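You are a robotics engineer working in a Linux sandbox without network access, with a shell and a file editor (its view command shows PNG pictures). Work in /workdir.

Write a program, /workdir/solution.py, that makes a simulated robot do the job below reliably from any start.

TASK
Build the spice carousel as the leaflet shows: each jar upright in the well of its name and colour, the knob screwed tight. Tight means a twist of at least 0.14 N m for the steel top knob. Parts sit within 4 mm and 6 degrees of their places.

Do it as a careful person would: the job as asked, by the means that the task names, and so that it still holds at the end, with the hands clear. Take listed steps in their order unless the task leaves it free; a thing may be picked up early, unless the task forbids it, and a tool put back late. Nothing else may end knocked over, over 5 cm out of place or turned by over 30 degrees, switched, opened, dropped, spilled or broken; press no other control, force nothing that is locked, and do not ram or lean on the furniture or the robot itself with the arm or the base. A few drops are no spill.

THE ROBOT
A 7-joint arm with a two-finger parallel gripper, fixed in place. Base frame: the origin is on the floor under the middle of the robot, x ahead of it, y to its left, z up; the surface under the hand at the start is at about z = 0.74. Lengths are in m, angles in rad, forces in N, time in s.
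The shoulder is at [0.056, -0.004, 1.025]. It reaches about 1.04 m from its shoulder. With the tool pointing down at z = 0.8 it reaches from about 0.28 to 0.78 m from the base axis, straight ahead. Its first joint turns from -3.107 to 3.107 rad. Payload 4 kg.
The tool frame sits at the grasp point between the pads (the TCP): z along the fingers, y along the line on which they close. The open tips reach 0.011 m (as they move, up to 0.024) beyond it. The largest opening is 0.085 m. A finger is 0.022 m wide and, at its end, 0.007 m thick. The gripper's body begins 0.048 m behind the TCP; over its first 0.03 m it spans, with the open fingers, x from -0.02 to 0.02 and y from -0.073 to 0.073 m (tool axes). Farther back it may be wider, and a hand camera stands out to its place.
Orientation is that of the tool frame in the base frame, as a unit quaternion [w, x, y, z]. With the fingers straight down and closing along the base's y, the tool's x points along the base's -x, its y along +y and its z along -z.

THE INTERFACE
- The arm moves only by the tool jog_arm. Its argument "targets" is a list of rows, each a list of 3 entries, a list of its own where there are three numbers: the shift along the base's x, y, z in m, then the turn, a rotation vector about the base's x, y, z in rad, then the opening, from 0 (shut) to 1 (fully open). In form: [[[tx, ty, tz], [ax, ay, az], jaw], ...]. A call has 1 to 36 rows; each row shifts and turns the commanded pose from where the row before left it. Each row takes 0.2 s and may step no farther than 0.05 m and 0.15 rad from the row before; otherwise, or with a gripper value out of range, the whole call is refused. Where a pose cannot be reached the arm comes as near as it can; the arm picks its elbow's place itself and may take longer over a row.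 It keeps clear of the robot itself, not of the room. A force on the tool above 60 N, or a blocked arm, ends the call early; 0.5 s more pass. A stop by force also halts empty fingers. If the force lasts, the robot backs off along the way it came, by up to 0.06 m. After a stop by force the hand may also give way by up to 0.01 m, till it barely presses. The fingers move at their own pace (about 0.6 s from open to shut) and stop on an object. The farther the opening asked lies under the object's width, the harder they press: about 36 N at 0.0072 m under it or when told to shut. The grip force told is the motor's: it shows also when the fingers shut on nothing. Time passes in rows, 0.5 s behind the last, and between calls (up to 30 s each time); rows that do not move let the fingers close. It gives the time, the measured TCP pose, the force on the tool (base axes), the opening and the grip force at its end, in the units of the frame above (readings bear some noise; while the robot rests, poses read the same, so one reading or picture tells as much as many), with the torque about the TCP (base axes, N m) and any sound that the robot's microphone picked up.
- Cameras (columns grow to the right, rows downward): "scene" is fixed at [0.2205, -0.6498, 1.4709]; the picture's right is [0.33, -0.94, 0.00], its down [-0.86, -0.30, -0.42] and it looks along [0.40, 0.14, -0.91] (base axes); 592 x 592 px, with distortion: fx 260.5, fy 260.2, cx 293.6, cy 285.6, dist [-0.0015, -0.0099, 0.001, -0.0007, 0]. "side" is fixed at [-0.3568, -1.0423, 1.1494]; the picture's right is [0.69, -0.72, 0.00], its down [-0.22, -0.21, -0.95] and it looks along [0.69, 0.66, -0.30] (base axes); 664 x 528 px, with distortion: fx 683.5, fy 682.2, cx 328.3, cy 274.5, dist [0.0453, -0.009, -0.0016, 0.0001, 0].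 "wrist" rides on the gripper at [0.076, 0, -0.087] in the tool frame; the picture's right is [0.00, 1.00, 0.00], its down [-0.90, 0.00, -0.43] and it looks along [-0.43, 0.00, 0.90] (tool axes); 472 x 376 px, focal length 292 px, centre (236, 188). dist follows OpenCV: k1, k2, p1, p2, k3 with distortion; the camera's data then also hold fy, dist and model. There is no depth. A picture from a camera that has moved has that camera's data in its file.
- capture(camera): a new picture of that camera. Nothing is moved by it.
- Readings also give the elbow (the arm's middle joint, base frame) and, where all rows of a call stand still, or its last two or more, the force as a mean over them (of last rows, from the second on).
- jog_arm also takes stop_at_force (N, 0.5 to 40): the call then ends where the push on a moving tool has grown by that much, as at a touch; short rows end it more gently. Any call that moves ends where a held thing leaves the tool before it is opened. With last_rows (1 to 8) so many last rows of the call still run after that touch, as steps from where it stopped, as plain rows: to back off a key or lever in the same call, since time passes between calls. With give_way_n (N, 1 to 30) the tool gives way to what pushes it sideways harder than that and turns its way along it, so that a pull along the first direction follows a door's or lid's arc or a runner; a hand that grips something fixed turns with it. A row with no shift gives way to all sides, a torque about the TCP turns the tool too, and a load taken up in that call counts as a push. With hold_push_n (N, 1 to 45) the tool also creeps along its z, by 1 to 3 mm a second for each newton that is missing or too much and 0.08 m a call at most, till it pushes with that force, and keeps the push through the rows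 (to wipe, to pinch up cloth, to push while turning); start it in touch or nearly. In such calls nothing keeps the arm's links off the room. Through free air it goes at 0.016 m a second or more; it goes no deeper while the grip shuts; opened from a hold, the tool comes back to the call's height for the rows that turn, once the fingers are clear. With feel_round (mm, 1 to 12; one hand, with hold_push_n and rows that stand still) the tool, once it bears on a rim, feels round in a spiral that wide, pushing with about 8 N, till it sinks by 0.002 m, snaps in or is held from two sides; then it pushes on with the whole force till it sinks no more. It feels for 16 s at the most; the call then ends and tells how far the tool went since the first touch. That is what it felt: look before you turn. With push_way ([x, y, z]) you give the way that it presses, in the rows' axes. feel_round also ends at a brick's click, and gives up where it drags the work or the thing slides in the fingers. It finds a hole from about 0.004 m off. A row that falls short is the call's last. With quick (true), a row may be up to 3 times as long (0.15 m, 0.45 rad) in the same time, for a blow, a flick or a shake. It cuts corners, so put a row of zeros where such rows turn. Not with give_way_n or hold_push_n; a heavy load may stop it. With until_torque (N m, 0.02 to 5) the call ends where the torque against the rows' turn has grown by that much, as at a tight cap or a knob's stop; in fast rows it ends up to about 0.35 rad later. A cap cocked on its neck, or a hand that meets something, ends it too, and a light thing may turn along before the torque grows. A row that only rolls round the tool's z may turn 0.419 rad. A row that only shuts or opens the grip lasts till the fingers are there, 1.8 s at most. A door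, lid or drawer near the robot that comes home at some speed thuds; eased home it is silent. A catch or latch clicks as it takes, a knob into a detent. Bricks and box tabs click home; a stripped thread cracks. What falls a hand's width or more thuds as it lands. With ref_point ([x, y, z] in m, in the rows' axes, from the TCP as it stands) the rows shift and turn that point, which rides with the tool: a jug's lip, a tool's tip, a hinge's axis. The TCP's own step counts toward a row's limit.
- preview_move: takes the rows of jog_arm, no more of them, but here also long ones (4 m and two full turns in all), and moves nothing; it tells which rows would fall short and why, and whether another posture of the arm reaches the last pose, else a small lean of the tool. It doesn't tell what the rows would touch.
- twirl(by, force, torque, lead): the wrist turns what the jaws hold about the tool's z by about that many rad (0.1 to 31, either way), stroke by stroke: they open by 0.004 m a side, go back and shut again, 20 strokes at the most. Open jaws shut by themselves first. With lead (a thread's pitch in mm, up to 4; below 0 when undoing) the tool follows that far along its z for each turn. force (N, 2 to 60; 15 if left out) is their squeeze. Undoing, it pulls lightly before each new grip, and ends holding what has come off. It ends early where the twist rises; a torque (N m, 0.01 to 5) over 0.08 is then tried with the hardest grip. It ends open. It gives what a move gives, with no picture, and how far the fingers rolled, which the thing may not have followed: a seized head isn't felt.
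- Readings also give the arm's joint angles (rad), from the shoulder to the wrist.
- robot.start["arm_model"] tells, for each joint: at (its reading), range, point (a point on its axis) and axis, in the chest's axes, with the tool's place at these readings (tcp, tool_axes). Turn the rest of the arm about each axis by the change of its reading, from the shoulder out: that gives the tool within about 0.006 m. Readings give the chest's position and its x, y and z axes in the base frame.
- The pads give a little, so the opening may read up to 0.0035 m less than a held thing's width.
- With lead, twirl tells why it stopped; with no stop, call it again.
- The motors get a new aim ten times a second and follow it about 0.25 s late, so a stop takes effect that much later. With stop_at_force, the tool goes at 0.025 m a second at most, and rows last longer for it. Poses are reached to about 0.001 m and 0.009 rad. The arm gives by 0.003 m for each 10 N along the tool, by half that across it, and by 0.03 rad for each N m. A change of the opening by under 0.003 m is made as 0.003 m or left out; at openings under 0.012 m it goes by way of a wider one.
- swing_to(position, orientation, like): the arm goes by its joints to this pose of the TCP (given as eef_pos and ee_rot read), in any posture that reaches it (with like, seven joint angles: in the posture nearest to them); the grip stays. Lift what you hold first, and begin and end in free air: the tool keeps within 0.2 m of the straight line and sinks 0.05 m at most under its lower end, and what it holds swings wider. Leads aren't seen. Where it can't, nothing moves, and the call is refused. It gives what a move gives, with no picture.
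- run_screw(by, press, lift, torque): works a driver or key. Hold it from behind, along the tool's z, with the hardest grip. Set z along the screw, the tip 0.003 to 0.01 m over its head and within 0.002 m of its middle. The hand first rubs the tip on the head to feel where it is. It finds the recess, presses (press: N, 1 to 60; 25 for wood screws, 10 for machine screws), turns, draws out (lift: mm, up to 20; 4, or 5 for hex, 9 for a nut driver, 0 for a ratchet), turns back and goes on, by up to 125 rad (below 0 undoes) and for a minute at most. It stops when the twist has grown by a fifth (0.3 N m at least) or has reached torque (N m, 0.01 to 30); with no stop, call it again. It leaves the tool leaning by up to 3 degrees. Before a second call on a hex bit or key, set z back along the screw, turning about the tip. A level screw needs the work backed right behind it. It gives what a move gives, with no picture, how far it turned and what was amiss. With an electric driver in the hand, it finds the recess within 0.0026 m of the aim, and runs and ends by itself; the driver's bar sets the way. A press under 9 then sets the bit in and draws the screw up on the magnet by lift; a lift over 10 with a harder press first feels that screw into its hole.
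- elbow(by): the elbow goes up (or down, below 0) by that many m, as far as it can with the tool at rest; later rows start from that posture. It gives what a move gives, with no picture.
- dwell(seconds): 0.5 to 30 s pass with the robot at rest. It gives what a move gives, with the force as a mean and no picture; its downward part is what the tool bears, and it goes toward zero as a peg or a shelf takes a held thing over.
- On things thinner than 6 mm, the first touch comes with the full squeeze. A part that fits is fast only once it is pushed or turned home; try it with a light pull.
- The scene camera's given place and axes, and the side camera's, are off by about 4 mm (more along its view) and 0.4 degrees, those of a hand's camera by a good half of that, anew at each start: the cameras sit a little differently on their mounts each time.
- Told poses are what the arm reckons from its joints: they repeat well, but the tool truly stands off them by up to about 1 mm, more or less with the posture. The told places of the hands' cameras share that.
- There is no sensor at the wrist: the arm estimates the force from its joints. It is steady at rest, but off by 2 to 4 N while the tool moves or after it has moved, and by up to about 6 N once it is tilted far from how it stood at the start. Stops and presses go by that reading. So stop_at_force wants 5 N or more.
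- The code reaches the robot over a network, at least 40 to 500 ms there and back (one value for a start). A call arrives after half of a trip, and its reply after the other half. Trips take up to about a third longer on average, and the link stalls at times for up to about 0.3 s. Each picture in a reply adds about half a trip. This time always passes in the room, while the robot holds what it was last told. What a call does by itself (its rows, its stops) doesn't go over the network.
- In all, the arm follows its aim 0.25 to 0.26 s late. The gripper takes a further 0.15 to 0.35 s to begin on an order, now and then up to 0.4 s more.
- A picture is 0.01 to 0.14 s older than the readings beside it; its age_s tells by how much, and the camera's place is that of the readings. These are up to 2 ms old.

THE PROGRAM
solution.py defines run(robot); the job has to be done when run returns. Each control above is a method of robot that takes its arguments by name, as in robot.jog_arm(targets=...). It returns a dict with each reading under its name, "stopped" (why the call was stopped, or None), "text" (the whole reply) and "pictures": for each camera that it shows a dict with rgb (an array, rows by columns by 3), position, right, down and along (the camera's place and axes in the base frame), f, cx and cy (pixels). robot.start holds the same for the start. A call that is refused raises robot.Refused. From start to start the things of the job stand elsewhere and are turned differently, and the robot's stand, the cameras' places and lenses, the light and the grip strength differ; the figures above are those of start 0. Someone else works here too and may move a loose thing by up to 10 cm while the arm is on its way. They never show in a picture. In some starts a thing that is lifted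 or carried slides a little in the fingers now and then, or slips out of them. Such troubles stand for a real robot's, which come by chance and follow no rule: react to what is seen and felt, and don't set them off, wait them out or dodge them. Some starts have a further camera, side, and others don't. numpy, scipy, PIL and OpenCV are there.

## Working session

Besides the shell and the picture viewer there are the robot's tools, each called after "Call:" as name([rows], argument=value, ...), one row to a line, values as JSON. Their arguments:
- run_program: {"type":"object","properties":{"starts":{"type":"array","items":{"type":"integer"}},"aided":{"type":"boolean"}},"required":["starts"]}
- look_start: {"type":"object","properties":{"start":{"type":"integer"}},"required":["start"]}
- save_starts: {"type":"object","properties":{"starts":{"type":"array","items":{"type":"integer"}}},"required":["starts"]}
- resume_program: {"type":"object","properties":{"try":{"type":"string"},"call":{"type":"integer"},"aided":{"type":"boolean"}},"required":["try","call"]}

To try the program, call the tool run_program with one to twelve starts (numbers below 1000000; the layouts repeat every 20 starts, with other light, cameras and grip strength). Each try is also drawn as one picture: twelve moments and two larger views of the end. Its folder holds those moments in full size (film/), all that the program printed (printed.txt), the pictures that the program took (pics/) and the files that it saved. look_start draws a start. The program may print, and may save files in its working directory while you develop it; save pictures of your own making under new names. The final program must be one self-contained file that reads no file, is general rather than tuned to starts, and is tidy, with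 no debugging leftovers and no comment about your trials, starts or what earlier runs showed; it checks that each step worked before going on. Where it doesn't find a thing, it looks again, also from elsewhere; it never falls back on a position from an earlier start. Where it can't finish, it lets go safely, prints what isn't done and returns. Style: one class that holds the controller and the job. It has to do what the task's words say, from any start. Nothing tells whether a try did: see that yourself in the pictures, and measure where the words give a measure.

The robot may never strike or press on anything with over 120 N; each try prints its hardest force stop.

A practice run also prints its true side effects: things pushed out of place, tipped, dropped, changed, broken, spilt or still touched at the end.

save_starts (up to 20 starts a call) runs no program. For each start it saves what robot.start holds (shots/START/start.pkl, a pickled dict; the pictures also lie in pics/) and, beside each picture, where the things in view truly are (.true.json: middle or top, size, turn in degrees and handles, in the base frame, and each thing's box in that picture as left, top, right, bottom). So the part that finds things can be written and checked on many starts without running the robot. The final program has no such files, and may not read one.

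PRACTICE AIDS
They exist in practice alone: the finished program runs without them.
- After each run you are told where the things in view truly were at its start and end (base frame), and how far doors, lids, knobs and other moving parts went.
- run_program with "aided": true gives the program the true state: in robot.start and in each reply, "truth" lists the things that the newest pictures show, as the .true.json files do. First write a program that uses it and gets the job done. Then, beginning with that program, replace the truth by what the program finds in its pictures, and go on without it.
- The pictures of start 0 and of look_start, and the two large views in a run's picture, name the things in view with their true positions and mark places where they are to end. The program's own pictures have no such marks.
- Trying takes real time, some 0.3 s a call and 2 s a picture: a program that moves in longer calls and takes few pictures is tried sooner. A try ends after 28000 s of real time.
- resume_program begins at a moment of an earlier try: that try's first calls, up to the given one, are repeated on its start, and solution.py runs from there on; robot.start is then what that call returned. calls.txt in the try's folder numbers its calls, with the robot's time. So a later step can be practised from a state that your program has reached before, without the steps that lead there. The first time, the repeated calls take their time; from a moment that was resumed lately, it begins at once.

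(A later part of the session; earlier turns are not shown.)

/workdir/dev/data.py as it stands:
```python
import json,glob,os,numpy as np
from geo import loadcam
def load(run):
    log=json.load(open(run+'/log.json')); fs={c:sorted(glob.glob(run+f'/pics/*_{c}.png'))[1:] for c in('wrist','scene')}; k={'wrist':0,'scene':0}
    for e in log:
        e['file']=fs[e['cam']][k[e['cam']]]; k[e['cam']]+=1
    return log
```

```bash
cd /workdir; cat dev/vision.py
```

```text
"""Builds the spice carousel: bearing, walnut tier, five jars, spacer, bamboo tier, four jars, knob.

Every part is a solid of revolution of known size. Its pose is found by fitting the edges of
that model to camera pictures, on the board, in the fingers and at its place on the carousel.
"""
import functools
import math
from types import SimpleNamespace as Record

import cv2
import numpy as np
from scipy.optimize import linear_sum_assignment
from scipy.sparse import coo_matrix
from scipy.sparse.csgraph import dijkstra
from scipy.spatial import cKDTree
from scipy.spatial.transform import Rotation

MM = 0.001
EAST, NORTH, UP = np.eye(3)

# The robot.
SHOULDER = np.array([0.06, 0.0, 1.025])
UPPER_ARM, FOREARM, HAND_LENGTH = 0.4208, 0.3143, 0.3095
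CAMERA, CAMERA_SLANT = np.array([0.076, 0.0, -0.087]), 0.44
FULL_OPENING = 85 * MM

# The work place. The leaflet stands somewhere behind the board and leans back.
TABLE_TOP, BOARD_THICKNESS = 0.74, 12 * MM
LEAFLET_GAP, LEAFLET_SLOPE, LEAFLET_HEIGHT = 12 * MM, 2.8, 0.29

# The leaflet: its steps, each tier's spices (the first faces the front) and heights over the base's foot.
SPICES = {"walnut tier": ("chili", "cayenne", "turmeric", "sumac", "pepper"),
          "bamboo tier": ("thyme", "juniper", "salt", "clove")}
STEPS = (("bearing",), ("walnut tier",), SPICES["walnut tier"], ("spacer",), ("bamboo tier",),
         SPICES["bamboo tier"], ("knob",))
SEATS = {"bearing": 14 * MM, "walnut tier": 23 * MM, "spacer": 55 * MM, "bamboo tier": 107 * MM, "knob": 140 * MM}
WELL_DEPTH, THREAD_LENGTH, THREAD_PITCH_MM, KNOB_TORQUE = 10 * MM, 8 * MM, 1.25, 0.2
COLOURS = {"chili": (0.90, 0.35, 0.32), "cayenne": (1.08, 0.62, 0.28), "turmeric": (1.06, 0.93, 0.38),
           "sumac": (0.68, 0.45, 0.82), "pepper": (0.33, 0.31, 0.32), "thyme": (0.45, 0.70, 0.38),
           "juniper": (0.41, 0.53, 0.94), "salt": (1.03, 1.05, 1.09), "clove": (0.64, 0.44, 0.31)}

# Moving: margins, and lengths of one row.
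PLAY, BACK_OFF, CARRY_GAP = 12 * MM, 45 * MM, 20 * MM
FREE_PACE, CARRY_PACE, GUARDED_PACE, TOUCH_PACE = 45 * MM, 15 * MM, 5 * MM, 1.5 * MM
TOUCH_FORCE = 8
RELIEF_HALF, RELIEF_CELL = np.array([0.8, 0.5]), 2 * MM

# Seeing: the share of a part's edges that must show for it to be found, or to be still in its place.
FOUND, IN_PLACE = 0.52, 0.35
TILE = 48 * MM


# ---------------------------------------------------------------- geometry

def unit(v):
    return v / np.linalg.norm(v)


def turn(vector):
    return Rotation.from_rotvec(np.array(vector, float)).as_matrix()


def turn_between(start, goal):
    """The rotation vector, in base axes, that takes one orientation to another."""
    return Rotation.from_matrix(goal @ start.T).as_rotvec()


def heading(angle):
    return np.array([math.cos(angle), math.sin(angle), 0.0])


def bearing_of(vector):
    return math.atan2(vector[1], vector[0])


def wrap(angle):
    return (angle + math.pi) % (2 * math.pi) - math.pi


def flat_distance(a, b):
    return math.hypot(a[0] - b[0], a[1] - b[1])


def pointing(axis):
    """The least rotation that takes the vertical to the given axis."""
    side = np.cross(UP, axis)
    size = np.linalg.norm(side)
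    return turn((side / size if size > 1e-9 else EAST) * math.atan2(size, axis[2]))


def lean_of(part):
    return math.acos(min(1.0, max(-1.0, part.rot[2, 2])))


def square(half, step):
    """Level offsets that cover a square."""
    ticks = np.arange(-int(half / step), int(half / step) + 1) * step
    return np.array([[x, y, 0.0] for x in ticks for y in ticks])


# ---------------------------------------------------------------- the parts (sizes in mm)

def ring(x, y, radius, z):
    angle = np.linspace(0, 2 * math.pi, 96 if radius > 40 else 48, endpoint=False)
    return MM * np.c_[x + radius * np.cos(angle), y + radius * np.sin(angle), np.full(len(angle), z)]


def make_shape(solids, creases=(), grip=None, wells=()):
    """solids: (x, y, bore radius, convex profile of (radius, height)); creases: (x, y, radius, height)."""
    drums = MM * np.array([[x, y, max(r for r, _ in profile), bore, profile[0][1], profile[-1][1]]
                           for x, y, bore, profile in solids])
    slices = np.array([[x, y, z, np.interp(z, *np.array(profile).T[::-1])] for x, y, _, profile in solids
                       for z in np.linspace(profile[0][1], profile[-1][1], 5)])
    return Record(solids=[np.vstack([ring(x, y, r, z) for r, z in profile]) for x, y, _, profile in solids],
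                  creases=[ring(*crease) for crease in creases], drums=drums, slices=MM * slices,
                  cloud=np.vstack([ring(x, y, r, z)[::2] for x, y, z, top in slices for r in np.arange(top, 5, -12)]),
                  radius=drums[:, 2].max(), height=drums[:, 5].max(), grip=grip,
                  wells=[MM * np.array([x, y, 4.0]) for x, y in wells])


def make_grip(width, height, depth, tilts, aside=0):
    """The part's axis at this height lies between the pads, depth behind their tips and aside from their middle."""
    return Record(width=MM * width, height=MM * height, depth=MM * depth, aside=MM * aside, tilts=tilts)


def make_tier(count):
    wells = [60 * heading(2 * math.pi * k / count)[:2] for k in range(count)]
    solids = [(0, 0, 6.3, [(85.7, 0.3), (85.7, 3.8)]), (0, 0, 6.3, [(14.8, 4), (14.8, 32)])]
    solids += [(x, y, 20.8, [(24.1, 3.8), (24.1, 13.8)]) for x, y in wells]
    creases = [(0, 0, 6.2, 32)]
    for x, y in wells:
        creases += [(x, y, 20.8, 13.8), (x, y, 19.7, 4.6)]
    return make_shape(solids, creases, make_grip(30, 25, 11, (0, 0.3, 0.6, 0.87, 1.0)), wells)


def make_board(length, width):
    corners = MM * np.array([[1, 1, 0], [-1, 1, 0], [-1, -1, 0], [1, -1, 0]]) * [length / 2, width / 2, 0]
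    return Record(solids=[], creases=[corners], drums=np.zeros((0, 6)), wells=[], half=corners[0, :2],
                  radius=np.linalg.norm(corners[0]), height=0.0)


BOARD = make_board(880, 320)
BASE = make_shape([(0, 0, 0, [(68, 0), (70.1, 2.3), (70.1, 7.7), (30, 14)]),
                   (0, 0, 0, [(6, 14), (6, 139), (4, 141)]), (0, 0, 0, [(4, 141), (4, 152), (3, 153)])])
SLIM_TILTS = (0, 0.2, -0.2, 0.4, -0.4, 0.65, -0.65, 0.9, 1.15)
BEARING = make_shape([(0, 0, 6.3, [(24.8, 0), (25.8, 1), (25.8, 8.3), (24.8, 9)])], [(0, 0, 7.6, 9)],
                     make_grip(52, 1.2, 0, (0.87, 1.0, 0.6, 0.3), aside=-11))
SPACER = make_shape([(0, 0, 6.3, [(11.2, 0), (12.3, 1.1), (12.3, 51.5), (11.8, 52)])],
                    [(0, 0, 6.5, 51.5), (0, 0, 6.5, 0.5)], make_grip(25, 41, 5, SLIM_TILTS))
KNOB = make_shape([(0, 0, 0, [(11.8, 17), (14.8, 25.5), (15, 43.5), (12, 48.3)]),
                   (0, 0, 0, [(11, 0), (11.9, 0.9), (11.8, 17)])], [(0, 0, 12, 48.3)],
                  make_grip(30, 35, 7, SLIM_TILTS))
JAR = make_shape([(0, 0, 0, [(18.5, 0), (19.7, 1.5), (19.9, 56), (18.4, 58)])], [], make_grip(40, 49, 12, SLIM_TILTS))
WALNUT, BAMBOO, BARE_TIER = make_tier(5), make_tier(4), make_tier(0)
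SHAPES = {"base": BASE, "walnut tier": WALNUT, "bamboo tier": BAMBOO, **dict.fromkeys(COLOURS, JAR),
          "spacer": SPACER, "bearing": BEARING, "knob": KNOB}


def make_part(name, shape, pos, rot=None):
    return Record(name=name, shape=shape, pos=np.array(pos, float), rot=np.eye(3) if rot is None else rot)


def copy_of(part):
    return Record(**vars(part))


def middle(part):
    return part.pos + part.rot[:, 2] * part.shape.height / 2


def points_of(part):
    return part.shape.cloud @ part.rot.T + part.pos


def turn_about(parts, pivot, spin):
    for part in parts:
        part.pos, part.rot = pivot + spin @ (part.pos - pivot), spin @ part.rot


def flipped(part):
    other = copy_of(part)
    turn_about([other], middle(part), turn(math.pi * part.rot[:, 0]))
    return other


def overlap(part, other):
    """The share of the part that lies inside the other one."""
    local, drums = (points_of(part) - other.pos) @ other.rot, other.shape.drums
    off = np.linalg.norm(local[:, None, :2] - drums[:, :2], axis=2)
    within = (local[:, 2:] > drums[:, 4] + MM) & (local[:, 2:] < drums[:, 5] - MM)
    return (within & (off < drums[:, 2] - MM) & (off > drums[:, 3])).any(1).mean()


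# ---------------------------------------------------------------- the hand

def tip_reach(gap):
    """How far the finger tips stand beyond the TCP at this opening."""
    return math.sqrt(0.05715 ** 2 - (gap / 2 - 0.0054) ** 2) - 0.0325


def hand_blocks(gap):
    """The hand as prisms in the tool frame: (x from, x to, four y-z corners), the fingers first."""
    h, t = gap / 2 / MM, tip_reach(gap) / MM
    blocks = []
    for s in (1, -1):
        for x, corners in ((11, [(h, t), (h + 7, t), (h + 7, t - 38), (h, t - 38)]),
                           (11, [(h + 7, t - 6), (h + 13, t - 6), (h + 13, t - 38), (h + 7, t - 38)]),
                           (15, [(h, t - 36), (h + 15, t - 36), (h + 33, t - 44), (h, t - 50)]),
                           (20, [(h, t - 39), (h + 33, t - 44), (73, -80), (6, -65)])):
            blocks.append((-x, x, [(s * y, z) for y, z in corners]))
    for x0, x1, y, z0, z1 in ((-20, 20, 20, -48, -95), (-38, 38, 38, -95, -200), (-53, -30, 15, -82, -121),
                              (66, 99, 13, -82, -116), (35, 70, 6, -103, -126), (35, 79, 47, -137, -166),
                              (-46, 46, 46, -200, -350)):
        blocks.append((x0, x1, [(-y, z0), (y, z0), (y, z1), (-y, z1)]))
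    return [MM * np.array([[[x, y, z] for y, z in corners] for x in (x0, x1)]) for x0, x1, corners in blocks]


@functools.lru_cache(maxsize=None)
def hand_points(gap):
    """Points that fill the hand, in the tool frame, with a margin round all but the fingers."""
    points = []
    for index, block in enumerate(hand_blocks(gap)):
        cube = block[:, [0, 1, 3, 2]].reshape(2, 2, 2, 3)
        cube = cube + 4 * MM * (index >= 8) * np.sign(cube - cube.mean((0, 1, 2)))
        sizes = [np.linalg.norm(np.diff(cube, axis=k), axis=3).max() for k in range(3)]
        ticks = [np.linspace(0, 1, 2 + int(size / (7 * MM if index < 12 else 14 * MM))) for size in sizes]
        points.append(np.einsum("ia,jb,kc,abcd->ijkd", *(np.c_[1 - t, t] for t in ticks), cube).reshape(-1, 3))
    return np.vstack(points)


# ---------------------------------------------------------------- pictures

def make_view(picture, hand=None):
    """A picture ready for edge fitting; hand is the tool's (place, axes, opening) for the wrist camera."""
    rgb = np.asarray(picture["rgb"], np.float32)[:, :, :3]
    image = cv2.GaussianBlur(rgb, (0, 0), 0.7)
    gx, gy = cv2.Sobel(image, -1, 1, 0) / 8, cv2.Sobel(image, -1, 0, 1) / 8
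    power = (gx * gx + gy * gy).sum(2)
    faint = max(2.0, 1.5 * math.sqrt(np.percentile(power, 30)))
    field = np.dstack([(gx * gx - gy * gy).sum(2), 2 * (gx * gy).sum(2)]) / (power + 2 * faint ** 2)[:, :, None]
    view = Record(rgb=rgb, image=image, field=cv2.GaussianBlur(field, (0, 0), 0.6), faint=faint, hand=hand,
                  wide_field=cv2.GaussianBlur(field, (0, 0), 1.2),
                  told_pos=np.array(picture["position"], float),
                  told_axes=np.array([picture[k] for k in ("right", "down", "along")], float),
                  focal=np.array([picture["f"], picture.get("fy", picture["f"])], float),
                  centre=np.array([picture["cx"], picture["cy"]], float) - 0.5,
                  dist=np.array(picture.get("dist", np.zeros(5)), float),
                  clear=np.zeros(rgb.shape[:2], np.uint8))
    view.clear[3:-3, 3:-3] = 1
    return view


def aim(view, mount):
    """Sets the camera's pose: the told one, shifted and turned in the camera's axes by the mount's error."""
    view.pos = view.told_pos + mount[:3] @ view.told_axes
    view.axes = turn(mount[3:]).T @ view.told_axes


def project(view, points):
    local = (points - view.pos) @ view.axes.T
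    flat = np.clip(local[..., :2] / np.maximum(local[..., 2:], 0.01), -1.8, 1.8)
    if view.dist.any():
        k1, k2, p1, p2, k3 = view.dist
        x, y = flat[..., 0], flat[..., 1]
        r2 = x * x + y * y
        radial = 1 + r2 * (k1 + r2 * (k2 + r2 * k3))
        flat = np.stack([x * radial + 2 * p1 * x * y + p2 * (r2 + 2 * x * x),
                         y * radial + 2 * p2 * x * y + p1 * (r2 + 2 * y * y)], -1)
    return flat * view.focal + view.centre


def pixels(view, uv):
    rows, columns = view.clear.shape
    return (np.clip(uv[..., 1] + 0.5, 0, rows - 1).astype(np.intp),
            np.clip(uv[..., 0] + 0.5, 0, columns - 1).astype(np.intp))


def blot(view, points, mask, margin=2):
    """Takes the outline of a convex body, and a margin of pixels round it, out of a mask."""
    hull = cv2.convexHull(np.round(project(view, points)).astype(np.int32))
    cv2.fillConvexPoly(mask, hull, 0)
    cv2.polylines(mask, [hull], True, 0, 2 * margin + 1)


def hide_fingers(view):
    place, axes, gap = view.hand
    for block in hand_blocks(gap)[:9]:
        blot(view, block.reshape(-1, 3) @ axes.T + place, view.clear)


def hidden_by(part, points, eye, own=None):
    """Which points the part hides from the eye; own tells the solid on whose outline each point lies."""
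    start, end = (points - part.pos) @ part.rot, (eye - part.pos) @ part.rot
    ray = (end - start)[:, None]
    drums = part.shape.drums
    slack = -0.4 * MM if own is not None else 0.6 * MM
    rise = np.where(np.abs(ray[..., 2]) < 1e-9, 1e-9, ray[..., 2])
    low, high = (drums[:, 4] - slack - start[:, 2:]) / rise, (drums[:, 5] + slack - start[:, 2:]) / rise
    enter, leave = np.maximum(np.minimum(low, high), 0), np.minimum(np.maximum(low, high), 1)
    off, run = start[:, None, :2] - drums[:, :2], ray[..., :2]
    nearest = np.clip(-(off * run).sum(2) / ((run * run).sum(2) + 1e-12), enter, leave)
    near, first, last = (np.linalg.norm(off + t[..., None] * run, axis=2) for t in (nearest, enter, leave))
    hit = (leave > enter) & (near < drums[:, 2] + slack) & (np.maximum(first, last) > drums[:, 3] - slack)
    if own is not None:
        hit &= own[:, None] != np.arange(len(drums))
    return hit.any(1)


def edges_of(part, view, others=(), spacing=3.0):
    """Points on the edges that the part shows to the camera, and each edge's normal in the picture."""
    points, normals, own = [], [], []
    count = len(part.shape.solids)
    for index, loop in enumerate(part.shape.solids + part.shape.creases):
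        loop = loop @ part.rot.T + part.pos
        uv = project(view, loop)
        order = cv2.convexHull(uv.astype(np.float32), returnPoints=False)[:, 0]
        order = np.append(order, order[0])
        steps = np.diff(uv[order], axis=0)
        lengths = np.hypot(steps[:, 0], steps[:, 1]) + 1e-9
        ends = np.cumsum(lengths)
        marks = np.arange(spacing / 2, ends[-1], spacing)
        k = np.searchsorted(ends, marks)
        back = ((ends[k] - marks) / lengths[k])[:, None]
        points.append(loop[order[k]] * back + loop[order[k + 1]] * (1 - back))
        normals.append(steps[k, ::-1] * [1, -1] / lengths[k, None])
        own.append(np.full(len(k), index if index < count else -1))
    points, normals, own = np.vstack(points), np.vstack(normals), np.concatenate(own)
    shown = ~hidden_by(part, points, view.pos, own)
    for other in others:
        if other.name != part.name and len(other.shape.drums):
            shown &= ~hidden_by(other, points, view.pos)
    return points[shown], normals[shown]


def open_edges(part, view, others):
    points, normals = edges_of(part, view, others)
    keep = view.clear[pixels(view, project(view, points))] > 0
    return points[keep], normals[keep]


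def edge_offsets(view, uv, normals, reach):
    """How far along each normal the nearest strong edge lies, in pixels, and that edge's weight."""
    ticks = np.arange(-reach - 1, reach + 1.01, 0.5)
    grid = (uv[:, None] + ticks[:, None] * normals[:, None]).astype(np.float32)
    profile = cv2.remap(view.image, grid[..., 0], grid[..., 1], cv2.INTER_CUBIC, borderMode=cv2.BORDER_REPLICATE)
    slope, ticks = np.linalg.norm(profile[:, 2:] - profile[:, :-2], axis=2), ticks[1:-1]
    before, at, after = slope[:, :-2], slope[:, 1:-1], slope[:, 2:]
    merit = np.sqrt(at) * np.exp(-0.5 * (ticks[1:-1] / reach) ** 2) * ((at >= before) & (at > after))
    rows, best = np.arange(len(uv)), merit.argmax(1)
    before, at, after = before[rows, best], at[rows, best], after[rows, best]
    offset = ticks[1:-1][best] + 0.25 * (before - after) / np.minimum(before - 2 * at + after, -1e-6)
    offset = np.clip(offset, -reach - 0.5, reach + 0.5)
    along = view.field[pixels(view, uv + offset[:, None] * normals)]
    agree = (along * doubled(normals)).sum(1) > 0.7 * np.linalg.norm(along, axis=1)
    return offset, (merit[rows, best] > 0) * agree * at ** 2 / (at ** 2 + (2 * view.faint) ** 2)


def doubled(normals):
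    return np.c_[normals[:, 0] ** 2 - normals[:, 1] ** 2, 2 * normals[:, 0] * normals[:, 1]]


def support(part, views, others=()):
    """The share of the part's open edges that the pictures bear out, and how many were open to view."""
    borne, count = 0.0, 0
    for view in views:
        points, normals = open_edges(part, view, others)
        if len(points):
            offset, weight = edge_offsets(view, project(view, points), normals, 1.5)
            borne += (np.minimum(1.0, 1.5 * weight) * np.exp(-0.5 * (offset / 0.9) ** 2)).sum()
            count += len(points)
    return borne / max(count, 1), count


def scan(part, views, offsets, masks, samples=50):
    """How well the part's edges match the pictures when it is shifted by each of the offsets."""
    total, count = np.zeros(len(offsets)), np.zeros(len(offsets))
    for view, mask in zip(views, masks):
        size = part.shape.radius * view.focal[0] / np.linalg.norm(middle(part) - view.pos)
        uv = project(view, np.vstack([np.zeros(3), offsets]) + middle(part))
        if (np.abs(uv - view.centre) > view.centre + size).any(1).all():
            continue
        points, normals = edges_of(part, view, (), max(1.5, 9 * size / samples))
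        at = pixels(view, project(view, points + offsets[:, None]))
        total += (np.einsum("mnk,nk->mn", view.wide_field[at], doubled(normals)) * mask[at]).mean(1)
        count += mask[at].mean(1)
    return total / (count + 0.5)


def freedom(parts, shift=(0, 0, 0), spin=(0, 0, 0), spread=0.01):
    """One way in which parts may move in a fit (a turn is about the first one's middle), and how far."""
    return Record(parts=parts, shift=np.array(shift, float), spin=np.array(spin, float), spread=spread)


def sliding(part, spread=0.01):
    ways = [freedom([part], EAST, spread=spread), freedom([part], NORTH, spread=spread)]
    if part.shape.wells or part.shape is BOARD or lean_of(part) > 0.3:
        ways.append(freedom([part], spin=UP, spread=0.1))
    return ways


def tipping(part, rise, lean):
    return [freedom([part], UP, spread=rise)] + [freedom([part], spin=part.rot[:, k], spread=lean) for k in (0, 1)]


def refine(views, ways, others=(), mount=None, reaches=(3, 2, 1.5, 1.5, 1.5)):
    """Moves the parts along the given ways, and corrects the camera's mount if given, till the edges fit."""
    parts = list({id(part): part for way in ways for part in way.parts}.values())
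    spreads = np.array([way.spread for way in ways] + ([3 * MM] * 3 + [0.007] * 3) * (mount is not None))
    moved = np.zeros(len(spreads))
    for reach in reaches:
        rows, offsets, weights = [np.zeros((0, len(spreads)))], [np.zeros(0)], [np.zeros(0)]
        for view in views:
            for part in parts:
                points, normals = open_edges(part, view, others)
                if not len(points):
                    continue
                uv = project(view, points)
                pull = np.stack([((project(view, points + 1e-5 * e) - uv) * normals).sum(1) / 1e-5
                                 for e in np.eye(3)], 1)
                row = np.zeros((len(points), len(spreads)))
                for column, way in enumerate(ways):
                    if any(part is one for one in way.parts):
                        speed = way.shift + np.cross(way.spin, points - middle(way.parts[0]))
                        row[:, column] = (pull * speed).sum(1)
                if mount is not None:
                    row[:, -6:] = -np.c_[pull @ view.axes.T, np.cross(points - view.pos, pull) @ view.axes.T]
                offset, weight = edge_offsets(view, uv, normals, reach)
                rows.append(row)
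                offsets.append(offset)
                weights.append(weight)
        rows, offsets, weights = np.vstack(rows), np.concatenate(offsets), np.concatenate(weights)
        step = np.zeros(len(spreads))
        for scale in (reach, 0.6 * reach, 0.35 * reach, 0.35 * reach):
            robust = weights / (1 + ((offsets - rows @ step) / scale) ** 2) ** 2
            step = np.linalg.solve(rows.T @ (rows * robust[:, None]) + np.diag(spreads ** -2.0),
                                   rows.T @ (offsets * robust) - moved / spreads ** 2)
        moved += step
        for way, amount in zip(ways, step):
            turn_about(way.parts, middle(way.parts[0]), turn(way.spin * amount))
            for part in way.parts:
                part.pos = part.pos + way.shift * amount
        if mount is not None:
            mount += step[-6:]
            for view in views:
                aim(view, mount)
    return moved
```

```bash
cd /workdir; cat dev/find.py dev/plan.py; cat dev/dbg.py dev/lib.py
```

```text
# ---------------------------------------------------------------- finding things

def sample(view, points):
    """The colours at the points, and which of the points lie in the usable picture."""
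    at = pixels(view, project(view, points))
    return view.image[at], (view.clear[at] > 0) & ((points - view.pos) @ view.axes[2] > 0.02)


def find_board(views, level):
    """The grey board, by its outline against the warmer table top; its y axis points to the robot."""
    cell, band = 5 * MM, 3
    plan = square(1.2, cell) + level * UP
    size = math.isqrt(len(plan))
    warmth, seen = np.zeros(len(plan)), np.zeros(len(plan))
    for view in views:
        colour, usable = sample(view, plan)
        warmth += usable * np.clip((colour[:, 0] - colour[:, 2]) / (colour.sum(1) + 30), -0.05, 0.25)
        seen += usable
    warmth = np.where(seen > 0, warmth / np.maximum(seen, 1), 0.1).reshape(size, size).T.astype(np.float32)
    length, width = np.round(2 * BOARD.half / cell).astype(int) + 1
    outer = np.pad(np.zeros((width, length), np.float32), band, constant_values=1)
    inner = np.pad(np.pad(np.zeros((width - 2 * band, length - 2 * band), np.float32), band, constant_values=1), band)
    kernel = outer / outer.sum() - inner / inner.sum()
    best = (-1.0, 0.0, None)
    for degrees in np.arange(0, 180, 1.5):
        warp = cv2.getRotationMatrix2D((size // 2, size // 2), degrees, 1)
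        match = cv2.filter2D(cv2.warpAffine(warmth, warp, (size, size)), -1, kernel)
        _, contrast, _, spot = cv2.minMaxLoc(match)
        if contrast > best[0]:
            best = (contrast, math.radians(degrees), (np.array(spot) - size // 2) * cell)
    contrast, angle, spot = best
    centre = turn(angle * UP) @ [*spot, level]
    if heading(angle + math.pi / 2) @ centre > 0:
        angle += math.pi
    return make_part("board", BOARD, centre, turn(angle * UP)), contrast


def inset(board, points):
    """How far inside the board's edge the points lie."""
    return (BOARD.half - np.abs((points - board.pos) @ board.rot)[..., :2]).min(-1)


def unexplained(view, parts):
    """The usable picture less the edges of the parts that are known."""
    lines = np.zeros_like(view.clear)
    for part in parts:
        lines[pixels(view, project(view, edges_of(part, view, parts, 1.0)[0]))] = 1
    return view.clear * (1 - cv2.dilate(lines, np.ones((5, 5), np.uint8)))


def stances(shape, leans, levels):
    """Orientations of a shape at these leans, each with the height of its middle when it rests on a level."""
    slim = shape.height > 2 * shape.radius
    for lean in leans:
        if slim or lean < 0.7:
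            count = 1 + int(math.sin(lean) * (16 if slim else 20))
            sweep = math.pi if lean > 1.5 and shape is not KNOB else 2 * math.pi
            rise = shape.height / 2 * math.cos(lean) + shape.radius * math.sin(lean)
            for k in range(count):
                yield from ((turn(lean * heading(sweep * k / count)), level + rise) for level in levels)


def candidates(shape, postures, spots, views, masks, count):
    """The likeliest poses of a shape round the spots, among the given stances."""
    offsets, found = square(TILE / 2, 3 * MM), []
    for rot, height in postures:
        for spot in spots:
            part = make_part("", shape, [*spot[:2], height] - rot[:, 2] * shape.height / 2, rot)
            scores = scan(part, views, offsets, masks)
            part.pos = part.pos + offsets[scores.argmax()]
            found.append((scores.max(), part))
    chosen = []
    for _, part in sorted(found, key=lambda item: -item[0]):
        ends = [(part.pos - one.pos, middle(part) - middle(one)) for one in chosen]
        if len(chosen) < count and all(np.abs(shift).max() > 8 * MM for shift in ends):
            chosen.append(part)
    return chosen


def spin_to_wells(group, views, others):
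    """Turns a tier, the first of the group, and what it bears till the rims of its wells fit the pictures."""
    tier, best = group[0], (-1.0, 0.0)
    half = math.pi / len(tier.shape.wells)
    for angle in np.arange(-half, half, 0.035):
        trial = copy_of(tier)
        trial.rot = tier.rot @ turn(angle * UP)
        best = max(best, (support(trial, views, others)[0], angle))
    turn_about(group, tier.pos, turn(best[1] * tier.rot[:, 2]))


def open_colours(view, points, parts):
    """The colours at those points that the camera sees."""
    colours, usable = sample(view, points)
    for part in parts:
        usable &= ~hidden_by(part, points, view.pos)
    return colours[usable]


def tint(points, views, board, parts):
    """The colour of a patch as a share of the grey of the board near it; None where no picture shows it."""
    ground = square(0.13, 0.01) + [*points.mean(0)[:2], board.pos[2]]
    ground = ground[inset(board, ground) > 5 * MM]
    shares = []
    for view in views:
        colours, greys = open_colours(view, points, parts), open_colours(view, ground, parts)
        if len(colours) and len(greys) > 10:
            shares.append(colours / np.percentile(greys, 70, axis=0))
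    return np.median(np.vstack(shares), axis=0) if shares else None


def mismatch(shade, spice):
    """How unlike a spice's colour a tint is, allowing for more or less light and for white glare."""
    if shade is None:
        return 0.0
    colour = np.array(COLOURS[spice])
    error = shade - (0.9 * colour + 0.08)
    spread = 0.04 ** 2 * np.eye(3) + 0.22 ** 2 * np.outer(colour, colour) + 0.14 ** 2
    return math.log1p(error @ np.linalg.solve(spread, error) / 3)


def lid_mismatches(jar, spices, views, board, parts):
    """For each spice, how unlike its colour the top and the side of the jar's lid are."""
    parts = [part for part in parts if part is not jar] + [jar]
    patches = ring(0, 0, 14, 59), np.vstack([ring(0, 0, 20.7, 49.5), ring(0, 0, 20.7, 52)])
    shades = [tint(patch @ jar.rot.T + jar.pos, views, board, parts) for patch in patches]
    return [sum(mismatch(shade, spice) for shade in shades) for spice in spices]


def name_wells(tier, spices, views, board, parts):
    """Which well of the tier, by the colour of its floor, is for which spice."""
    wells = tier.shape.wells
    shades = [tint((ring(0, 0, 14, 1) + well) @ tier.rot.T + tier.pos, views, board, parts) for well in wells]
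    _, order = linear_sum_assignment([[mismatch(shade, spice) for spice in spices] for shade in shades])
    return {spices[k]: well for k, well in zip(order, wells)}


# ---------------------------------------------------------------- the arm and its ways

def downward(facing, tilt=0.0):
    """The tool pointing down with its camera on the side that it faces, then tilted toward that side."""
    c, s = math.cos(facing), math.sin(facing)
    return np.array([[c, s, 0], [s, -c, 0], [0, 0, -1.0]]) @ turn(tilt * NORTH)


def posture(pos, rot):
    """The joint angles for a tool pose, with the elbow up and the wrist bent down."""
    wrist = pos - HAND_LENGTH * rot[:, 2] - SHOULDER
    span = np.linalg.norm(wrist)
    bend = math.acos(np.clip((span ** 2 - UPPER_ARM ** 2 - FOREARM ** 2) / (2 * UPPER_ARM * FOREARM), -1, 1))
    lift = math.acos(wrist[2] / span) - math.atan2(FOREARM * math.sin(bend), UPPER_ARM + FOREARM * math.cos(bend))
    hand = (turn(bearing_of(wrist) * UP) @ turn((lift + bend) * NORTH)).T @ rot
    return np.array([bearing_of(wrist), lift, 0.0, bend, -bearing_of(hand[:, 2]),
                     math.acos(np.clip(hand[2, 2], -1, 1)), math.atan2(hand[2, 1], hand[2, 0])])


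def reachable(pos, rot, reserve=0.0):
    """Whether the arm takes this pose with every joint off its limits and the wrist never straight."""
    low, high = np.array([0.3, -2.1, 0.2, -2.85]), np.array([2.45, 2.1, 2.0, 2.85])
    joints = posture(pos, rot)[3:]
    return bool(((joints > low + reserve) & (joints < high - reserve)).all())


def blend(start, goal, shares):
    """Orientations on the way from one tool pose to another that don't wind up the last joint."""
    ends = []
    for pos, rot in (start, goal):
        slant = pointing(-rot[:, 2])
        swing = posture(pos, rot)[0]
        facing = swing + wrap(bearing_of((slant.T @ rot)[:, 0]) - swing)
        ends.append(np.r_[facing, turn_between(np.eye(3), downward(facing).T @ rot)])
    mixes = [ends[0] + share * (ends[1] - ends[0]) for share in shares]
    return [downward(mix[0]) @ turn(mix[1:]) for mix in mixes]


def cells(board, points):
    """Where the points lie on a relief, as rows and columns."""
    index = np.round(((points - board.pos) @ board.rot[:, :2] + RELIEF_HALF) / RELIEF_CELL).astype(np.intp)
    index = np.clip(index, 0, np.round(2 * RELIEF_HALF / RELIEF_CELL).astype(np.intp))
    return index[..., 1], index[..., 0]


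def relief(board, parts, margin):
    """A map of how high things stand, each widened by the margin; the leaflet leans back behind the board."""
    x, y = np.meshgrid(*(np.arange(-half, half + RELIEF_CELL / 2, RELIEF_CELL) for half in RELIEF_HALF))
    ground = board.pos[2] - BOARD_THICKNESS * ((np.abs(x) > BOARD.half[0]) | (np.abs(y) > BOARD.half[1]))
    ground += np.clip((-y - BOARD.half[1] - LEAFLET_GAP) * LEAFLET_SLOPE, 0, LEAFLET_HEIGHT)
    columns = []
    for part in parts:
        centres, radii = part.shape.slices[:, :3] @ part.rot.T + part.pos, part.shape.slices[:, 3]
        columns += zip(centres[:, 2] + radii * math.sin(lean_of(part)), *cells(board, centres), radii)
    tops = np.zeros(x.shape, np.float32)
    for top, row, column, radius in sorted(columns):
        cv2.circle(tops, (int(column), int(row)), round((radius + margin) / RELIEF_CELL), float(top), -1)
    return np.maximum(ground, tops)


def headroom(heights, board, points):
    return (points[:, 2] - heights[cells(board, points)]).min()


def route(board, heights, start, goal):
    """Level points from start to goal that keep, where they can, over the bare board."""
    step = 12 * MM
    x, y = np.meshgrid(*(np.arange(-half - 0.1, half + 0.1, step) for half in BOARD.half))
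    nodes = np.c_[x.ravel(), y.ravel()] @ board.rot[:, :2].T + board.pos
    first, second = cKDTree(nodes).query_pairs(2.3 * step, output_type="ndarray").T
    probes = np.linspace(nodes[first], nodes[second], 7)
    tolls = (1 + 150 * np.clip(heights[cells(board, probes)] - board.pos[2], 0, 0.1) + 8 * (inset(board, probes) < 0.02)
             + 20 * (np.linalg.norm((probes - SHOULDER)[..., :2], axis=2) > 0.67))
    costs = np.linalg.norm(nodes[first] - nodes[second], axis=1) * (tolls[1:] + tolls[:-1]).mean(0)
    graph = coo_matrix((costs, (first, second)), shape=(len(nodes),) * 2)
    source, node = (np.linalg.norm((nodes - end)[:, :2], axis=1).argmin() for end in (goal, start))
    _, toward_goal = dijkstra(graph, directed=False, indices=source, return_predecessors=True)
    points = [start[:2]]
    while node != source and toward_goal[node] != source:
        node = toward_goal[node]
        points.append(nodes[node, :2])
    points = np.array(points + [goal[:2]])
    points[1:-1] = (points[:-2] + 2 * points[1:-1] + points[2:]) / 4
    lengths = np.r_[0, np.cumsum(np.linalg.norm(np.diff(points, axis=0), axis=1))]
    marks = np.linspace(0, lengths[-1], 3 + int(lengths[-1] / step))
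    return np.c_[np.interp(marks, lengths, points[:, 0]), np.interp(marks, lengths, points[:, 1]), 0 * marks]


def grasp_pose(part, facing, tilt):
    """The tool pose that holds the part, with facing and tilt taken in the part's own axes."""
    grip = part.shape.grip
    rot = part.rot @ downward(facing, tilt)
    return part.pos + grip.height * part.rot[:, 2] - rot @ [grip.aside, 0, tip_reach(grip.width) - grip.depth], rot


def backed_off(pos, rot):
    return pos - BACK_OFF * rot[:, 2], rot


def raised(pos, rot, height):
    return np.array([pos[0], pos[1], max(pos[2], height)]), rot


# ======== development logging (not part of the final program)
import pickle as _pk, time as _tm, traceback as _tb
_f = open('out.txt', 'w'); _LOG = []; _T = {}; _J = [None]; _now = [0.0]
def print(*a): _f.write('%6.1f ' % _now[0] + ' '.join(map(str, a)) + '\n'); _f.flush()
np.set_printoptions(suppress=True, precision=4, linewidth=200)
_TN = {'base': 'carousel base', 'bearing': 'steel bearing', 'spacer': 'black spacer', 'knob': 'steel top knob', **{n: n + ' jar' for n in COLOURS}}
def _err(p):
    t = _T.get(_TN.get(p.name, p.name))
    if not t: return ''
    return 'err%s tilt %s/%.0f' % (((middle(p) - t['centre']) * 1000).round(1), t['tilt'], math.degrees(lean_of(p))) + (' yaw %s' % t['yaw'] if p.shape.wells else '')
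class _R:
    def __init__(s, r): s._r = r; s.Refused = r.Refused; s.start = r.start; s.n = {}
    def __getattr__(s, k):
        def f(**kw):
            r = getattr(s._r, k)(**kw); j = _J[0]
            _now[0] = r.get('time', _now[0])
            if k == 'capture':
                cam = kw['camera']; s.n[cam] = s.n.get(cam, 0) + 1
                for t in r.get('truth', []):
                    o = _T.get(t['name'])
                    if o and np.linalg.norm(np.array(o['centre']) - t['centre']) > 0.004 and t['name'] != _TN.get(j._cur, j._cur): print('  TRUTH moved', t['name'], o['centre'], o['yaw'], '->', t['centre'], t['yaw'], t['tilt'])
                    _T[t['name']] = t
                _LOG.append(dict(cam=cam, k=s.n[cam], time=_now[0], where=[x.name for x in _tb.extract_stack()[-5:-1]], hand=(j.pos, j.rot, j.gap), joints=j.joints, elbow=getattr(j, 'elbow', None), mount=j.mount.copy(), built=list(j.built), held=j.held and j.held.part.name,
                                 board=j.board and (j.board.pos, j.board.rot), parts={n: (p.pos, p.rot, getattr(p, 'wells', None)) for n, p in j.parts.items()}, truth=dict(_T)))
                _pk.dump(_LOG, open('log.pkl', 'wb'))
            elif k != 'jog_arm' or r.get('stopped') or r.get('heard'):
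                print('   ', k, r.get('eef_pos'), 'F', r.get('wrist_force'), 'gap', r.get('finger_gap'), (r.get('stopped') or '')[:60], r.get('heard') or '', r.get('fingers rolled') or '')
            return r
        return f
def _wrap(name, show):
    g = getattr(CarouselBuilder, name)
    def f(s, *a, **k):
        t = _tm.process_time(); r = g(s, *a, **k); m = show(s, r, *a, **k)
        if m: print(' ', name, m, '(%.1fs)' % (_tm.process_time() - t))
        return r
    setattr(CarouselBuilder, name, f)
def _sup(s, p, v): return '%.2f/%d' % support(p, v, s.others(p.name))
_wrap('refit', lambda s, r, p, v, *a: f'{p.name} {r} {_sup(s, p, [v])} {_err(p)}')
_wrap('fit_carousel', lambda s, r, v, *a: f'{r} {_sup(s, s.parts[s.top_plate()], v)} {_err(s.parts[s.top_plate()])}')
_wrap('refit_held', lambda s, r, v: f'{_sup(s, s.held.part, [v])} off {(s.held.offset * 1000).round(1)} {_err(s.held.part)}')
_wrap('lower', lambda s, r, *a: 'short %.1f' % (r * 1000))
_wrap('pick', lambda s, r, *a: f'gap {s.gap} q {s.joints.round(2)} nominal {posture(s.pos, s.rot).round(2)}')
_wrap('carry', lambda s, r, *a: f'q {s.joints.round(2)} nominal {posture(s.pos, s.rot).round(2)}')
_wrap('plan', lambda s, r, p, *a, **k: f'{p.name} ' + (str(r and (round(r.facing, 2), r.tilt, round(bearing_of(r.spin[:, 0]), 2)))))
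_wrap('calibrate', lambda s, r, v: f'{(s.mount * 1000).round(1)} level {s.board.pos[2]:.4f}')
_wrap('confirm', lambda s, r, v: f'missing {s.missing()} built {len(s.built)} ' + ' '.join(n[:4] + _sup(s, p, v) for n, p in s.parts.items()))
_wrap('search', lambda s, r, v, leans, *a, **k: s._was != s.missing() and (setattr(s, '_was', s.missing()) or f'{len(leans)} missing {s.missing()}') or (s.missing() and f'{len(leans)} still {s.missing()}'))
_wrap('survey', lambda s, r: '; '.join(f'{n} {p.pos.round(3)} {_err(p)}' for n, p in s.parts.items() if lean_of(p) > 0.05 or (_T and np.linalg.norm(middle(p) - _T.get(_TN.get(n, n), dict(centre=middle(p)))['centre']) > 0.0022)) or 'ok')
_inst = CarouselBuilder.install
def _install(s, name):
    s._cur = name; print('INSTALL', name); return _inst(s, name)
CarouselBuilder.install = _install; CarouselBuilder._cur = ''; CarouselBuilder._was = None
def run(robot):
    j = _J[0] = CarouselBuilder(_R(robot))
    try: j.build()
    except Exception: print(_tb.format_exc()); raise
import sys,time,pickle,json; sys.path.insert(0,'/workdir/dev')
exec(compile(''.join(open(f'/workdir/dev/{n}.py').read() for n in ('vision','find','plan','job')),'/workdir/solution.py','exec'))
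from data import load; from geo import loadcam; from sheet import sheet
np.set_printoptions(suppress=True,precision=4,linewidth=180)
_t=open('/workdir/dev/tv.py').read(); exec(_t[_t.index('def q2R'):_t.index('def calibrated')])
TN = {'base': 'carousel base', 'bearing': 'steel bearing', 'spacer': 'black spacer', 'knob': 'steel top knob','walnut tier':'walnut tier','bamboo tier':'bamboo tier', **{n: n + ' jar' for n in COLOURS}}
def start_of(s): return pickle.load(open(f'/workdir/shots/{s}/start.pkl','rb'))
def truth_job(s):
    """a job whose world is the true one of the layout"""
    st=start_of(s); j=CarouselBuilder(Record(start=st,Refused=KeyboardInterrupt)); T={}
    for c in ('scene','side','wrist'):
        for t in json.load(open(f'/workdir/shots/{s}/pics/000_{c}.true.json'))['things']: T[t['name']]=t
    for n,tn in TN.items():
        t=T[tn]; p=j.parts[n]=make_part(n,SHAPES[n],[*t['centre'][:2],0.752],turn(UP*np.radians(t['yaw']-90)))
        if n in SPICES: p.wells=dict(zip(SPICES[n],p.shape.wells))
    R=turn(UP*np.radians(T['carousel base']['yaw']+180)); j.board=make_part('board',BOARD,j.parts['base'].pos+R@[0,0.04,0],R)
    return j
```

```bash
cd /workdir; tail -n +150 runs/007_start16/out.txt | cut -c1-260; cat runs/007_start16/printed.txt | tail
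```

```text
 495.3   refit thyme True 0.87/60 err[ 0.6 -0.8  1.1] tilt 2/2 (0.0s)
 495.3 INSTALL clove
 495.3   plan clove (5.06, 0, 0.87) (0.7s)
 499.2   refit clove True 0.90/54 err[ 0.1 -0.6  1.1] tilt 0/0 (0.0s)
 500.6   refit clove True 0.92/89 err[ 0.5 -0.4  1.1] tilt 0/0 (0.0s)
 508.8   pick gap 0.04 q [-1.4   0.94  0.06  1.13 -0.05  1.08  0.24] nominal [-1.43  0.94  0.    1.13  0.01  1.08  0.2 ] (0.1s)
 510.0   refit_held 0.78/86 off [ 0.2  0.  60.8] err[ 0.  -0.6  1.3] tilt 0/0 (0.1s)
 524.0   carry q [-0.75  0.7   0.04  1.14 -0.03  1.27 -0.34] nominal [-0.76  0.69  0.    1.14 -0.    1.27 -0.36] (0.2s)
 524.0   refit_held 0.73/85 off [ 0.2  0.  60.8] err[ 0.4 -0.8  1.5] tilt 2/2 (0.0s)
 524.0   fit_carousel True 0.78/805 err[ 0.8 -0.1  1.1] tilt 2/2 yaw -134.0 (0.1s)
 529.7     jog_arm [0.4836, -0.4039, 0.9239] F [2.0, -2.0, 4.2] gap 0.04 stopped in row 18: the force on the tool changed by as much   
 529.7   lower short -0.6 (0.0s)
 534.1   fit_carousel True 0.79/796 err[ 0.8 -0.2  1.1] tilt 2/2 yaw -135.0 (0.2s)
 534.1   refit clove True 0.82/71 err[-0.2 -0.1  0.7] tilt 2/2 (0.0s)
 534.1 INSTALL salt
 534.1   plan salt (5.06, 0.2, 0.87) (0.5s)
 538.2   refit salt True 0.96/48 err[ 1.2 -0.6  1.1] tilt 0/0 (0.0s)
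 539.9   refit salt True 0.92/81 err[ 0.9 -0.5  1.1] tilt 0/0 (0.0s)
 548.2   pick gap 0.04 q [-1.44  1.07  0.08  0.86 -0.14  1.02  0.31] nominal [-1.46  1.07  0.    0.86 -0.06  1.02  0.27] (0.1s)
 549.4   refit_held 0.75/80 off [-10.3   0.   58.7] err[-0.  -0.2  1. ] tilt 0/0 (0.1s)
 561.3   carry q [-0.74  0.72  0.16  1.13 -0.04  1.08 -0.27] nominal [-0.82  0.72  0.    1.13  0.09  1.08 -0.35] (0.2s)
 561.3   refit_held 0.69/79 off [-10.3   0.   58.7] err[0.4 0.  2.1] tilt 2/2 (0.1s)
 561.3   fit_carousel True 0.76/289 err[ 0.8 -0.3  1.1] tilt 2/1 yaw -135.0 (0.2s)
 567.2     jog_arm [0.4825, -0.4891, 0.9238] F [-0.2, -1.3, 3.1] gap 0.04 stopped in row 19: the force on the tool changed by as much   
 567.2   lower short 0.0 (0.0s)
 571.8   fit_carousel True 0.75/493 err[ 0.8 -0.3  1.1] tilt 0/0 yaw -135.0 (0.1s)
 571.8   refit salt True 0.90/66 err[ 0.7 -0.2  1.2] tilt 0/0 (0.0s)
 571.8 INSTALL juniper
 571.8   plan juniper (5.06, 0, 0.87) (0.7s)
 576.2   refit juniper True 0.89/53 err[ 0.1 -0.7  1.1] tilt 0/0 (0.0s)
 577.8   refit juniper True 0.93/89 err[ 0.  -1.2  1.1] tilt 0/0 (0.0s)
 586.0   pick gap 0.0392 q [-1.46  1.06  0.16  0.87 -0.15  1.22  0.37] nominal [-1.52  1.06  0.    0.86  0.    1.22  0.29] (0.1s)
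 587.2   refit_held 0.90/85 off [-1.  -0.  60.7] err[ 0.8 -0.5  1.4] tilt 0/0 (0.0s)
 597.3   carry q [-0.89  0.76  0.18  1.03 -0.12  1.36 -0.1 ] nominal [-0.97  0.76  0.    1.03  0.    1.35 -0.19] (0.1s)
 597.3   refit_held 0.76/84 off [-1.  -0.  60.7] err[ 0.  -1.6  1.5] tilt 0/0 (0.0s)
 597.3   fit_carousel True 0.78/414 err[ 0.4 -0.4  1.1] tilt 0/0 yaw -135.0 (0.2s)
 603.3     jog_arm [0.3998, -0.4921, 0.9246] F [2.0, -1.3, 3.6] gap 0.0392 stopped in row 19: the force on the tool changed by as much   
 603.3   lower short -0.3 (0.0s)
 607.8   fit_carousel True 0.72/477 err[-0.2 -1.2  1.1] tilt 0/0 yaw -135.0 (0.2s)
 607.8   refit juniper True 0.94/68 err[ 0.8 -0.5  1.1] tilt 0/0 (0.0s)
 607.8 INSTALL knob
 607.8   plan knob (5.24, 0, 0.0) (0.2s)
 610.5   refit knob True 0.83/68 err[-0.3 -0.8  1.3] tilt 0/0 (0.0s)
 612.0   refit knob True 0.85/118 err[-0.  -0.9  1.3] tilt 0/0 (0.0s)
 620.3   pick gap 0.0297 q [-1.14  0.72  0.15  1.66 -0.15  0.76  0.31] nominal [-1.23  0.72  0.    1.66 -0.01  0.76  0.18] (0.1s)
 621.6   refit_held 0.68/116 off [-0.2 -0.  51.7] err[ 0.7 -0.6  1.9] tilt 0/0 (0.1s)
 630.6   carry q [-0.78  0.72  0.19  1.03 -0.13  1.39 -0.11] nominal [-0.87  0.72  0.    1.03 -0.    1.39 -0.19] (0.2s)
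 630.6   refit_held 0.67/116 off [-0.2 -0.  51.7] err[ 0.9 -0.   1.7] tilt 0/0 (0.1s)
 630.6   fit_carousel True 0.73/379 err[ 0.2 -1.1  1.1] tilt 0/0 yaw -135.0 (0.2s)
 635.9     jog_arm [0.4416, -0.4478, 0.9532] F [0.2, -1.5, 3.0] gap 0.0297 stopped in row 16: the force on the tool changed by as much   
 635.9   lower short 0.4 (0.0s)
 699.0     twirl [0.4419, -0.4477, 0.9506] F [1.1, -1.5, 2.7] gap 0.0443   15.533
 771.3     twirl [0.4414, -0.4475, 0.9484] F [1.0, -1.1, 2.4] gap 0.0443   15.708
 811.4     twirl [0.4411, -0.448, 0.9481] F [-0.5, -2.8, 0.3] gap 0.0448 the twist at the wrist rose to the torque asked for  5.62
 814.5   fit_carousel True 0.74/418 err[ 0.1 -0.9  1.1] tilt 0/0 yaw -135.0 (0.2s)
 814.5   refit knob True 0.67/113 err[ 1.  -0.   0.3] tilt 0/0 (0.0s)
 821.2     swing_to [0.3323, -0.3204, 1.0455] F [1.1, -1.2, -0.2] gap 0.0848   
 835.1   fit_carousel True 0.72/1071 err[ 0.  -1.   1.1] tilt 0/0 yaw -135.0 (1.2s)
 835.1   confirm missing ['salt'] built 14 base0.00/0 bamb0.71/1039 waln0.69/542 chil0.63/15 suma0.78/8 juni0.89/133 caye0.84/17 spac0.00/0 pepp0.65/17 clov0.86/128 turm0.79/8 thym0.87/115 knob0.83/240 bear0.00/0 (1.7s)
 835.1   search 1 missing ['salt'] (2.0s)
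 861.9     swing_to [0.2709, -0.3635, 1.0449] F [0.3, -2.0, 1.1] gap 0.0848   
 867.5   search 2 missing [] (34.0s)
 867.5   survey salt [ 0.275 -0.804  0.774] err[-187.9 -294.6 -120. ] tilt 0/94 (38.2s)
 867.5 INSTALL salt
 867.5   plan salt None (0.1s)
 867.5   plan salt None (0.1s)
 867.5   plan salt None (0.1s)
 867.5   plan salt None (0.1s)
 867.5   plan salt None (0.1s)
 867.5   plan salt None (0.1s)
 867.5   plan salt None (0.1s)
 867.5   plan salt None (0.1s)
 867.5   plan salt None (0.1s)
 867.5   plan salt None (0.1s)
 867.5   plan salt None (0.1s)
 867.5   plan salt None (0.1s)
 867.5 Setback: the hand can't get at the salt
 916.9   fit_carousel True 0.70/1088 err[ 0.1 -1.   1.1] tilt 0/0 yaw -135.0 (1.0s)
 916.9   confirm missing [] built 14 base0.00/0 bamb0.71/998 waln0.70/544 chil0.60/15 suma0.80/8 juni0.89/129 caye0.87/17 spac0.00/0 pepp0.71/17 clov0.85/128 turm0.91/8 thym0.91/113 knob0.85/242 bear0.00/0 salt0.59/72 (1.6s)
 916.9   survey salt [ 0.277 -0.802  0.774] err[-185.5 -292.6 -120.3] tilt 0/95 (1.8s)
 916.9 INSTALL salt
 916.9   plan salt None (0.1s)
 916.9   plan salt None (0.1s)
 916.9   plan salt None (0.1s)
 916.9   plan salt None (0.1s)
 916.9   plan salt None (0.1s)
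 916.9   plan salt None (0.1s)
 916.9   plan salt None (0.1s)
 916.9   plan salt None (0.1s)
 916.9   plan salt None (0.1s)
 916.9   plan salt None (0.1s)
 916.9   plan salt None (0.1s)
 916.9   plan salt None (0.1s)
 916.9 Setback: the hand can't get at the salt
 938.0   fit_carousel True 0.71/1085 err[ 0.1 -1.   1.1] tilt 0/0 yaw -135.0 (1.1s)
 938.0   confirm missing [] built 14 base0.00/0 bamb0.72/1027 waln0.71/549 chil0.75/15 suma0.66/8 juni0.87/133 caye0.85/17 spac0.00/0 pepp0.65/17 clov0.88/127 turm0.89/8 thym0.90/113 knob0.83/239 bear0.00/0 salt0.67/70 (1.8s)
 938.0   survey salt [ 0.276 -0.805  0.774] err[-187.1 -295.  -120.7] tilt 0/95 (2.0s)
 938.0 INSTALL salt
 938.0   plan salt None (0.1s)
 938.0   plan salt None (0.1s)
 938.0   plan salt None (0.1s)
 938.0   plan salt None (0.1s)
 938.0   plan salt None (0.1s)
 938.0   plan salt None (0.1s)
 938.0   plan salt None (0.1s)
 938.0   plan salt None (0.1s)
 938.0   plan salt None (0.1s)
 938.0   plan salt None (0.1s)
 938.0   plan salt None (0.1s)
 938.0   plan salt None (0.1s)
 938.0 Setback: the hand can't get at the salt
 959.7   fit_carousel True 0.70/1094 err[ 0.2 -1.   1.1] tilt 0/0 yaw -135.0 (1.1s)
 959.7   confirm missing [] built 14 base0.00/0 bamb0.71/1041 waln0.67/549 chil0.65/15 suma0.68/8 juni0.88/130 caye0.83/18 spac0.00/0 pepp0.64/17 clov0.86/129 turm0.67/8 thym0.88/113 knob0.85/239 bear0.00/0 salt0.60/70 (1.7s)
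 959.7   survey salt [ 0.274 -0.805  0.774] err[-188.5 -295.8 -121.1] tilt 0/96 (1.9s)
 959.7 INSTALL salt
 959.7   plan salt None (0.1s)
 959.7   plan salt None (0.1s)
 959.7   plan salt None (0.1s)
 959.7   plan salt None (0.1s)
 959.7   plan salt None (0.1s)
 959.7   plan salt None (0.1s)
 959.7   plan salt None (0.1s)
 959.7   plan salt None (0.1s)
 959.7   plan salt None (0.1s)
 959.7   plan salt None (0.1s)
 959.7   plan salt None (0.1s)
 959.7   plan salt None (0.1s)
 959.7 Setback: the hand can't get at the salt
 980.6   fit_carousel True 0.70/1090 err[ 0.2 -1.1  1.1] tilt 0/0 yaw -135.0 (1.0s)
 980.6   confirm missing [] built 14 base0.00/0 bamb0.70/1021 waln0.71/549 chil0.63/15 suma0.77/8 juni0.89/129 caye0.83/18 spac0.00/0 pepp0.63/17 clov0.87/129 turm0.87/8 thym0.92/112 knob0.85/240 bear0.00/0 salt0.64/70 (1.5s)
 980.6   survey salt [ 0.276 -0.803  0.774] err[-186.2 -294.4 -121.4] tilt 0/97 (1.7s)
 980.6 INSTALL salt
 980.6   plan salt None (0.1s)
 980.6   plan salt None (0.1s)
 980.6   plan salt None (0.1s)
 980.6   plan salt None (0.1s)
 980.6   plan salt None (0.1s)
 980.6   plan salt None (0.1s)
 980.6   plan salt None (0.1s)
 980.6   plan salt None (0.1s)
 980.6   plan salt None (0.1s)
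 980.6   plan salt None (0.1s)
 980.6   plan salt None (0.1s)
 980.6   plan salt None (0.1s)
 980.6 Setback: the hand can't get at the salt
1001.7   fit_carousel True 0.70/1093 err[ 0.1 -1.1  1.1] tilt 0/0 yaw -135.0 (1.0s)
1001.7   confirm missing [] built 14 base0.00/0 bamb0.71/1033 waln0.69/547 chil0.66/15 suma0.69/8 juni0.87/131 caye0.82/18 spac0.00/0 pepp0.64/17 clov0.84/126 turm0.75/8 thym0.92/112 knob0.81/238 bear0.00/0 salt0.63/71 (1.6s)
1001.7   survey salt [ 0.277 -0.803  0.773] err[-185.8 -293.9 -121.8] tilt 0/96 (1.8s)
1001.7 INSTALL salt
1001.7   plan salt None (0.1s)
1001.7   plan salt None (0.1s)
1001.7   plan salt None (0.1s)
1001.7   plan salt None (0.1s)
1001.7   plan salt None (0.1s)
1001.7   plan salt None (0.1s)
1001.7   plan salt None (0.1s)
1001.7   plan salt None (0.1s)
1001.7   plan salt None (0.1s)
1001.7   plan salt None (0.1s)
1001.7   plan salt None (0.1s)
1001.7   plan salt None (0.1s)
1001.7 Setback: the hand can't get at the salt
1006.9 Not done: salt
```

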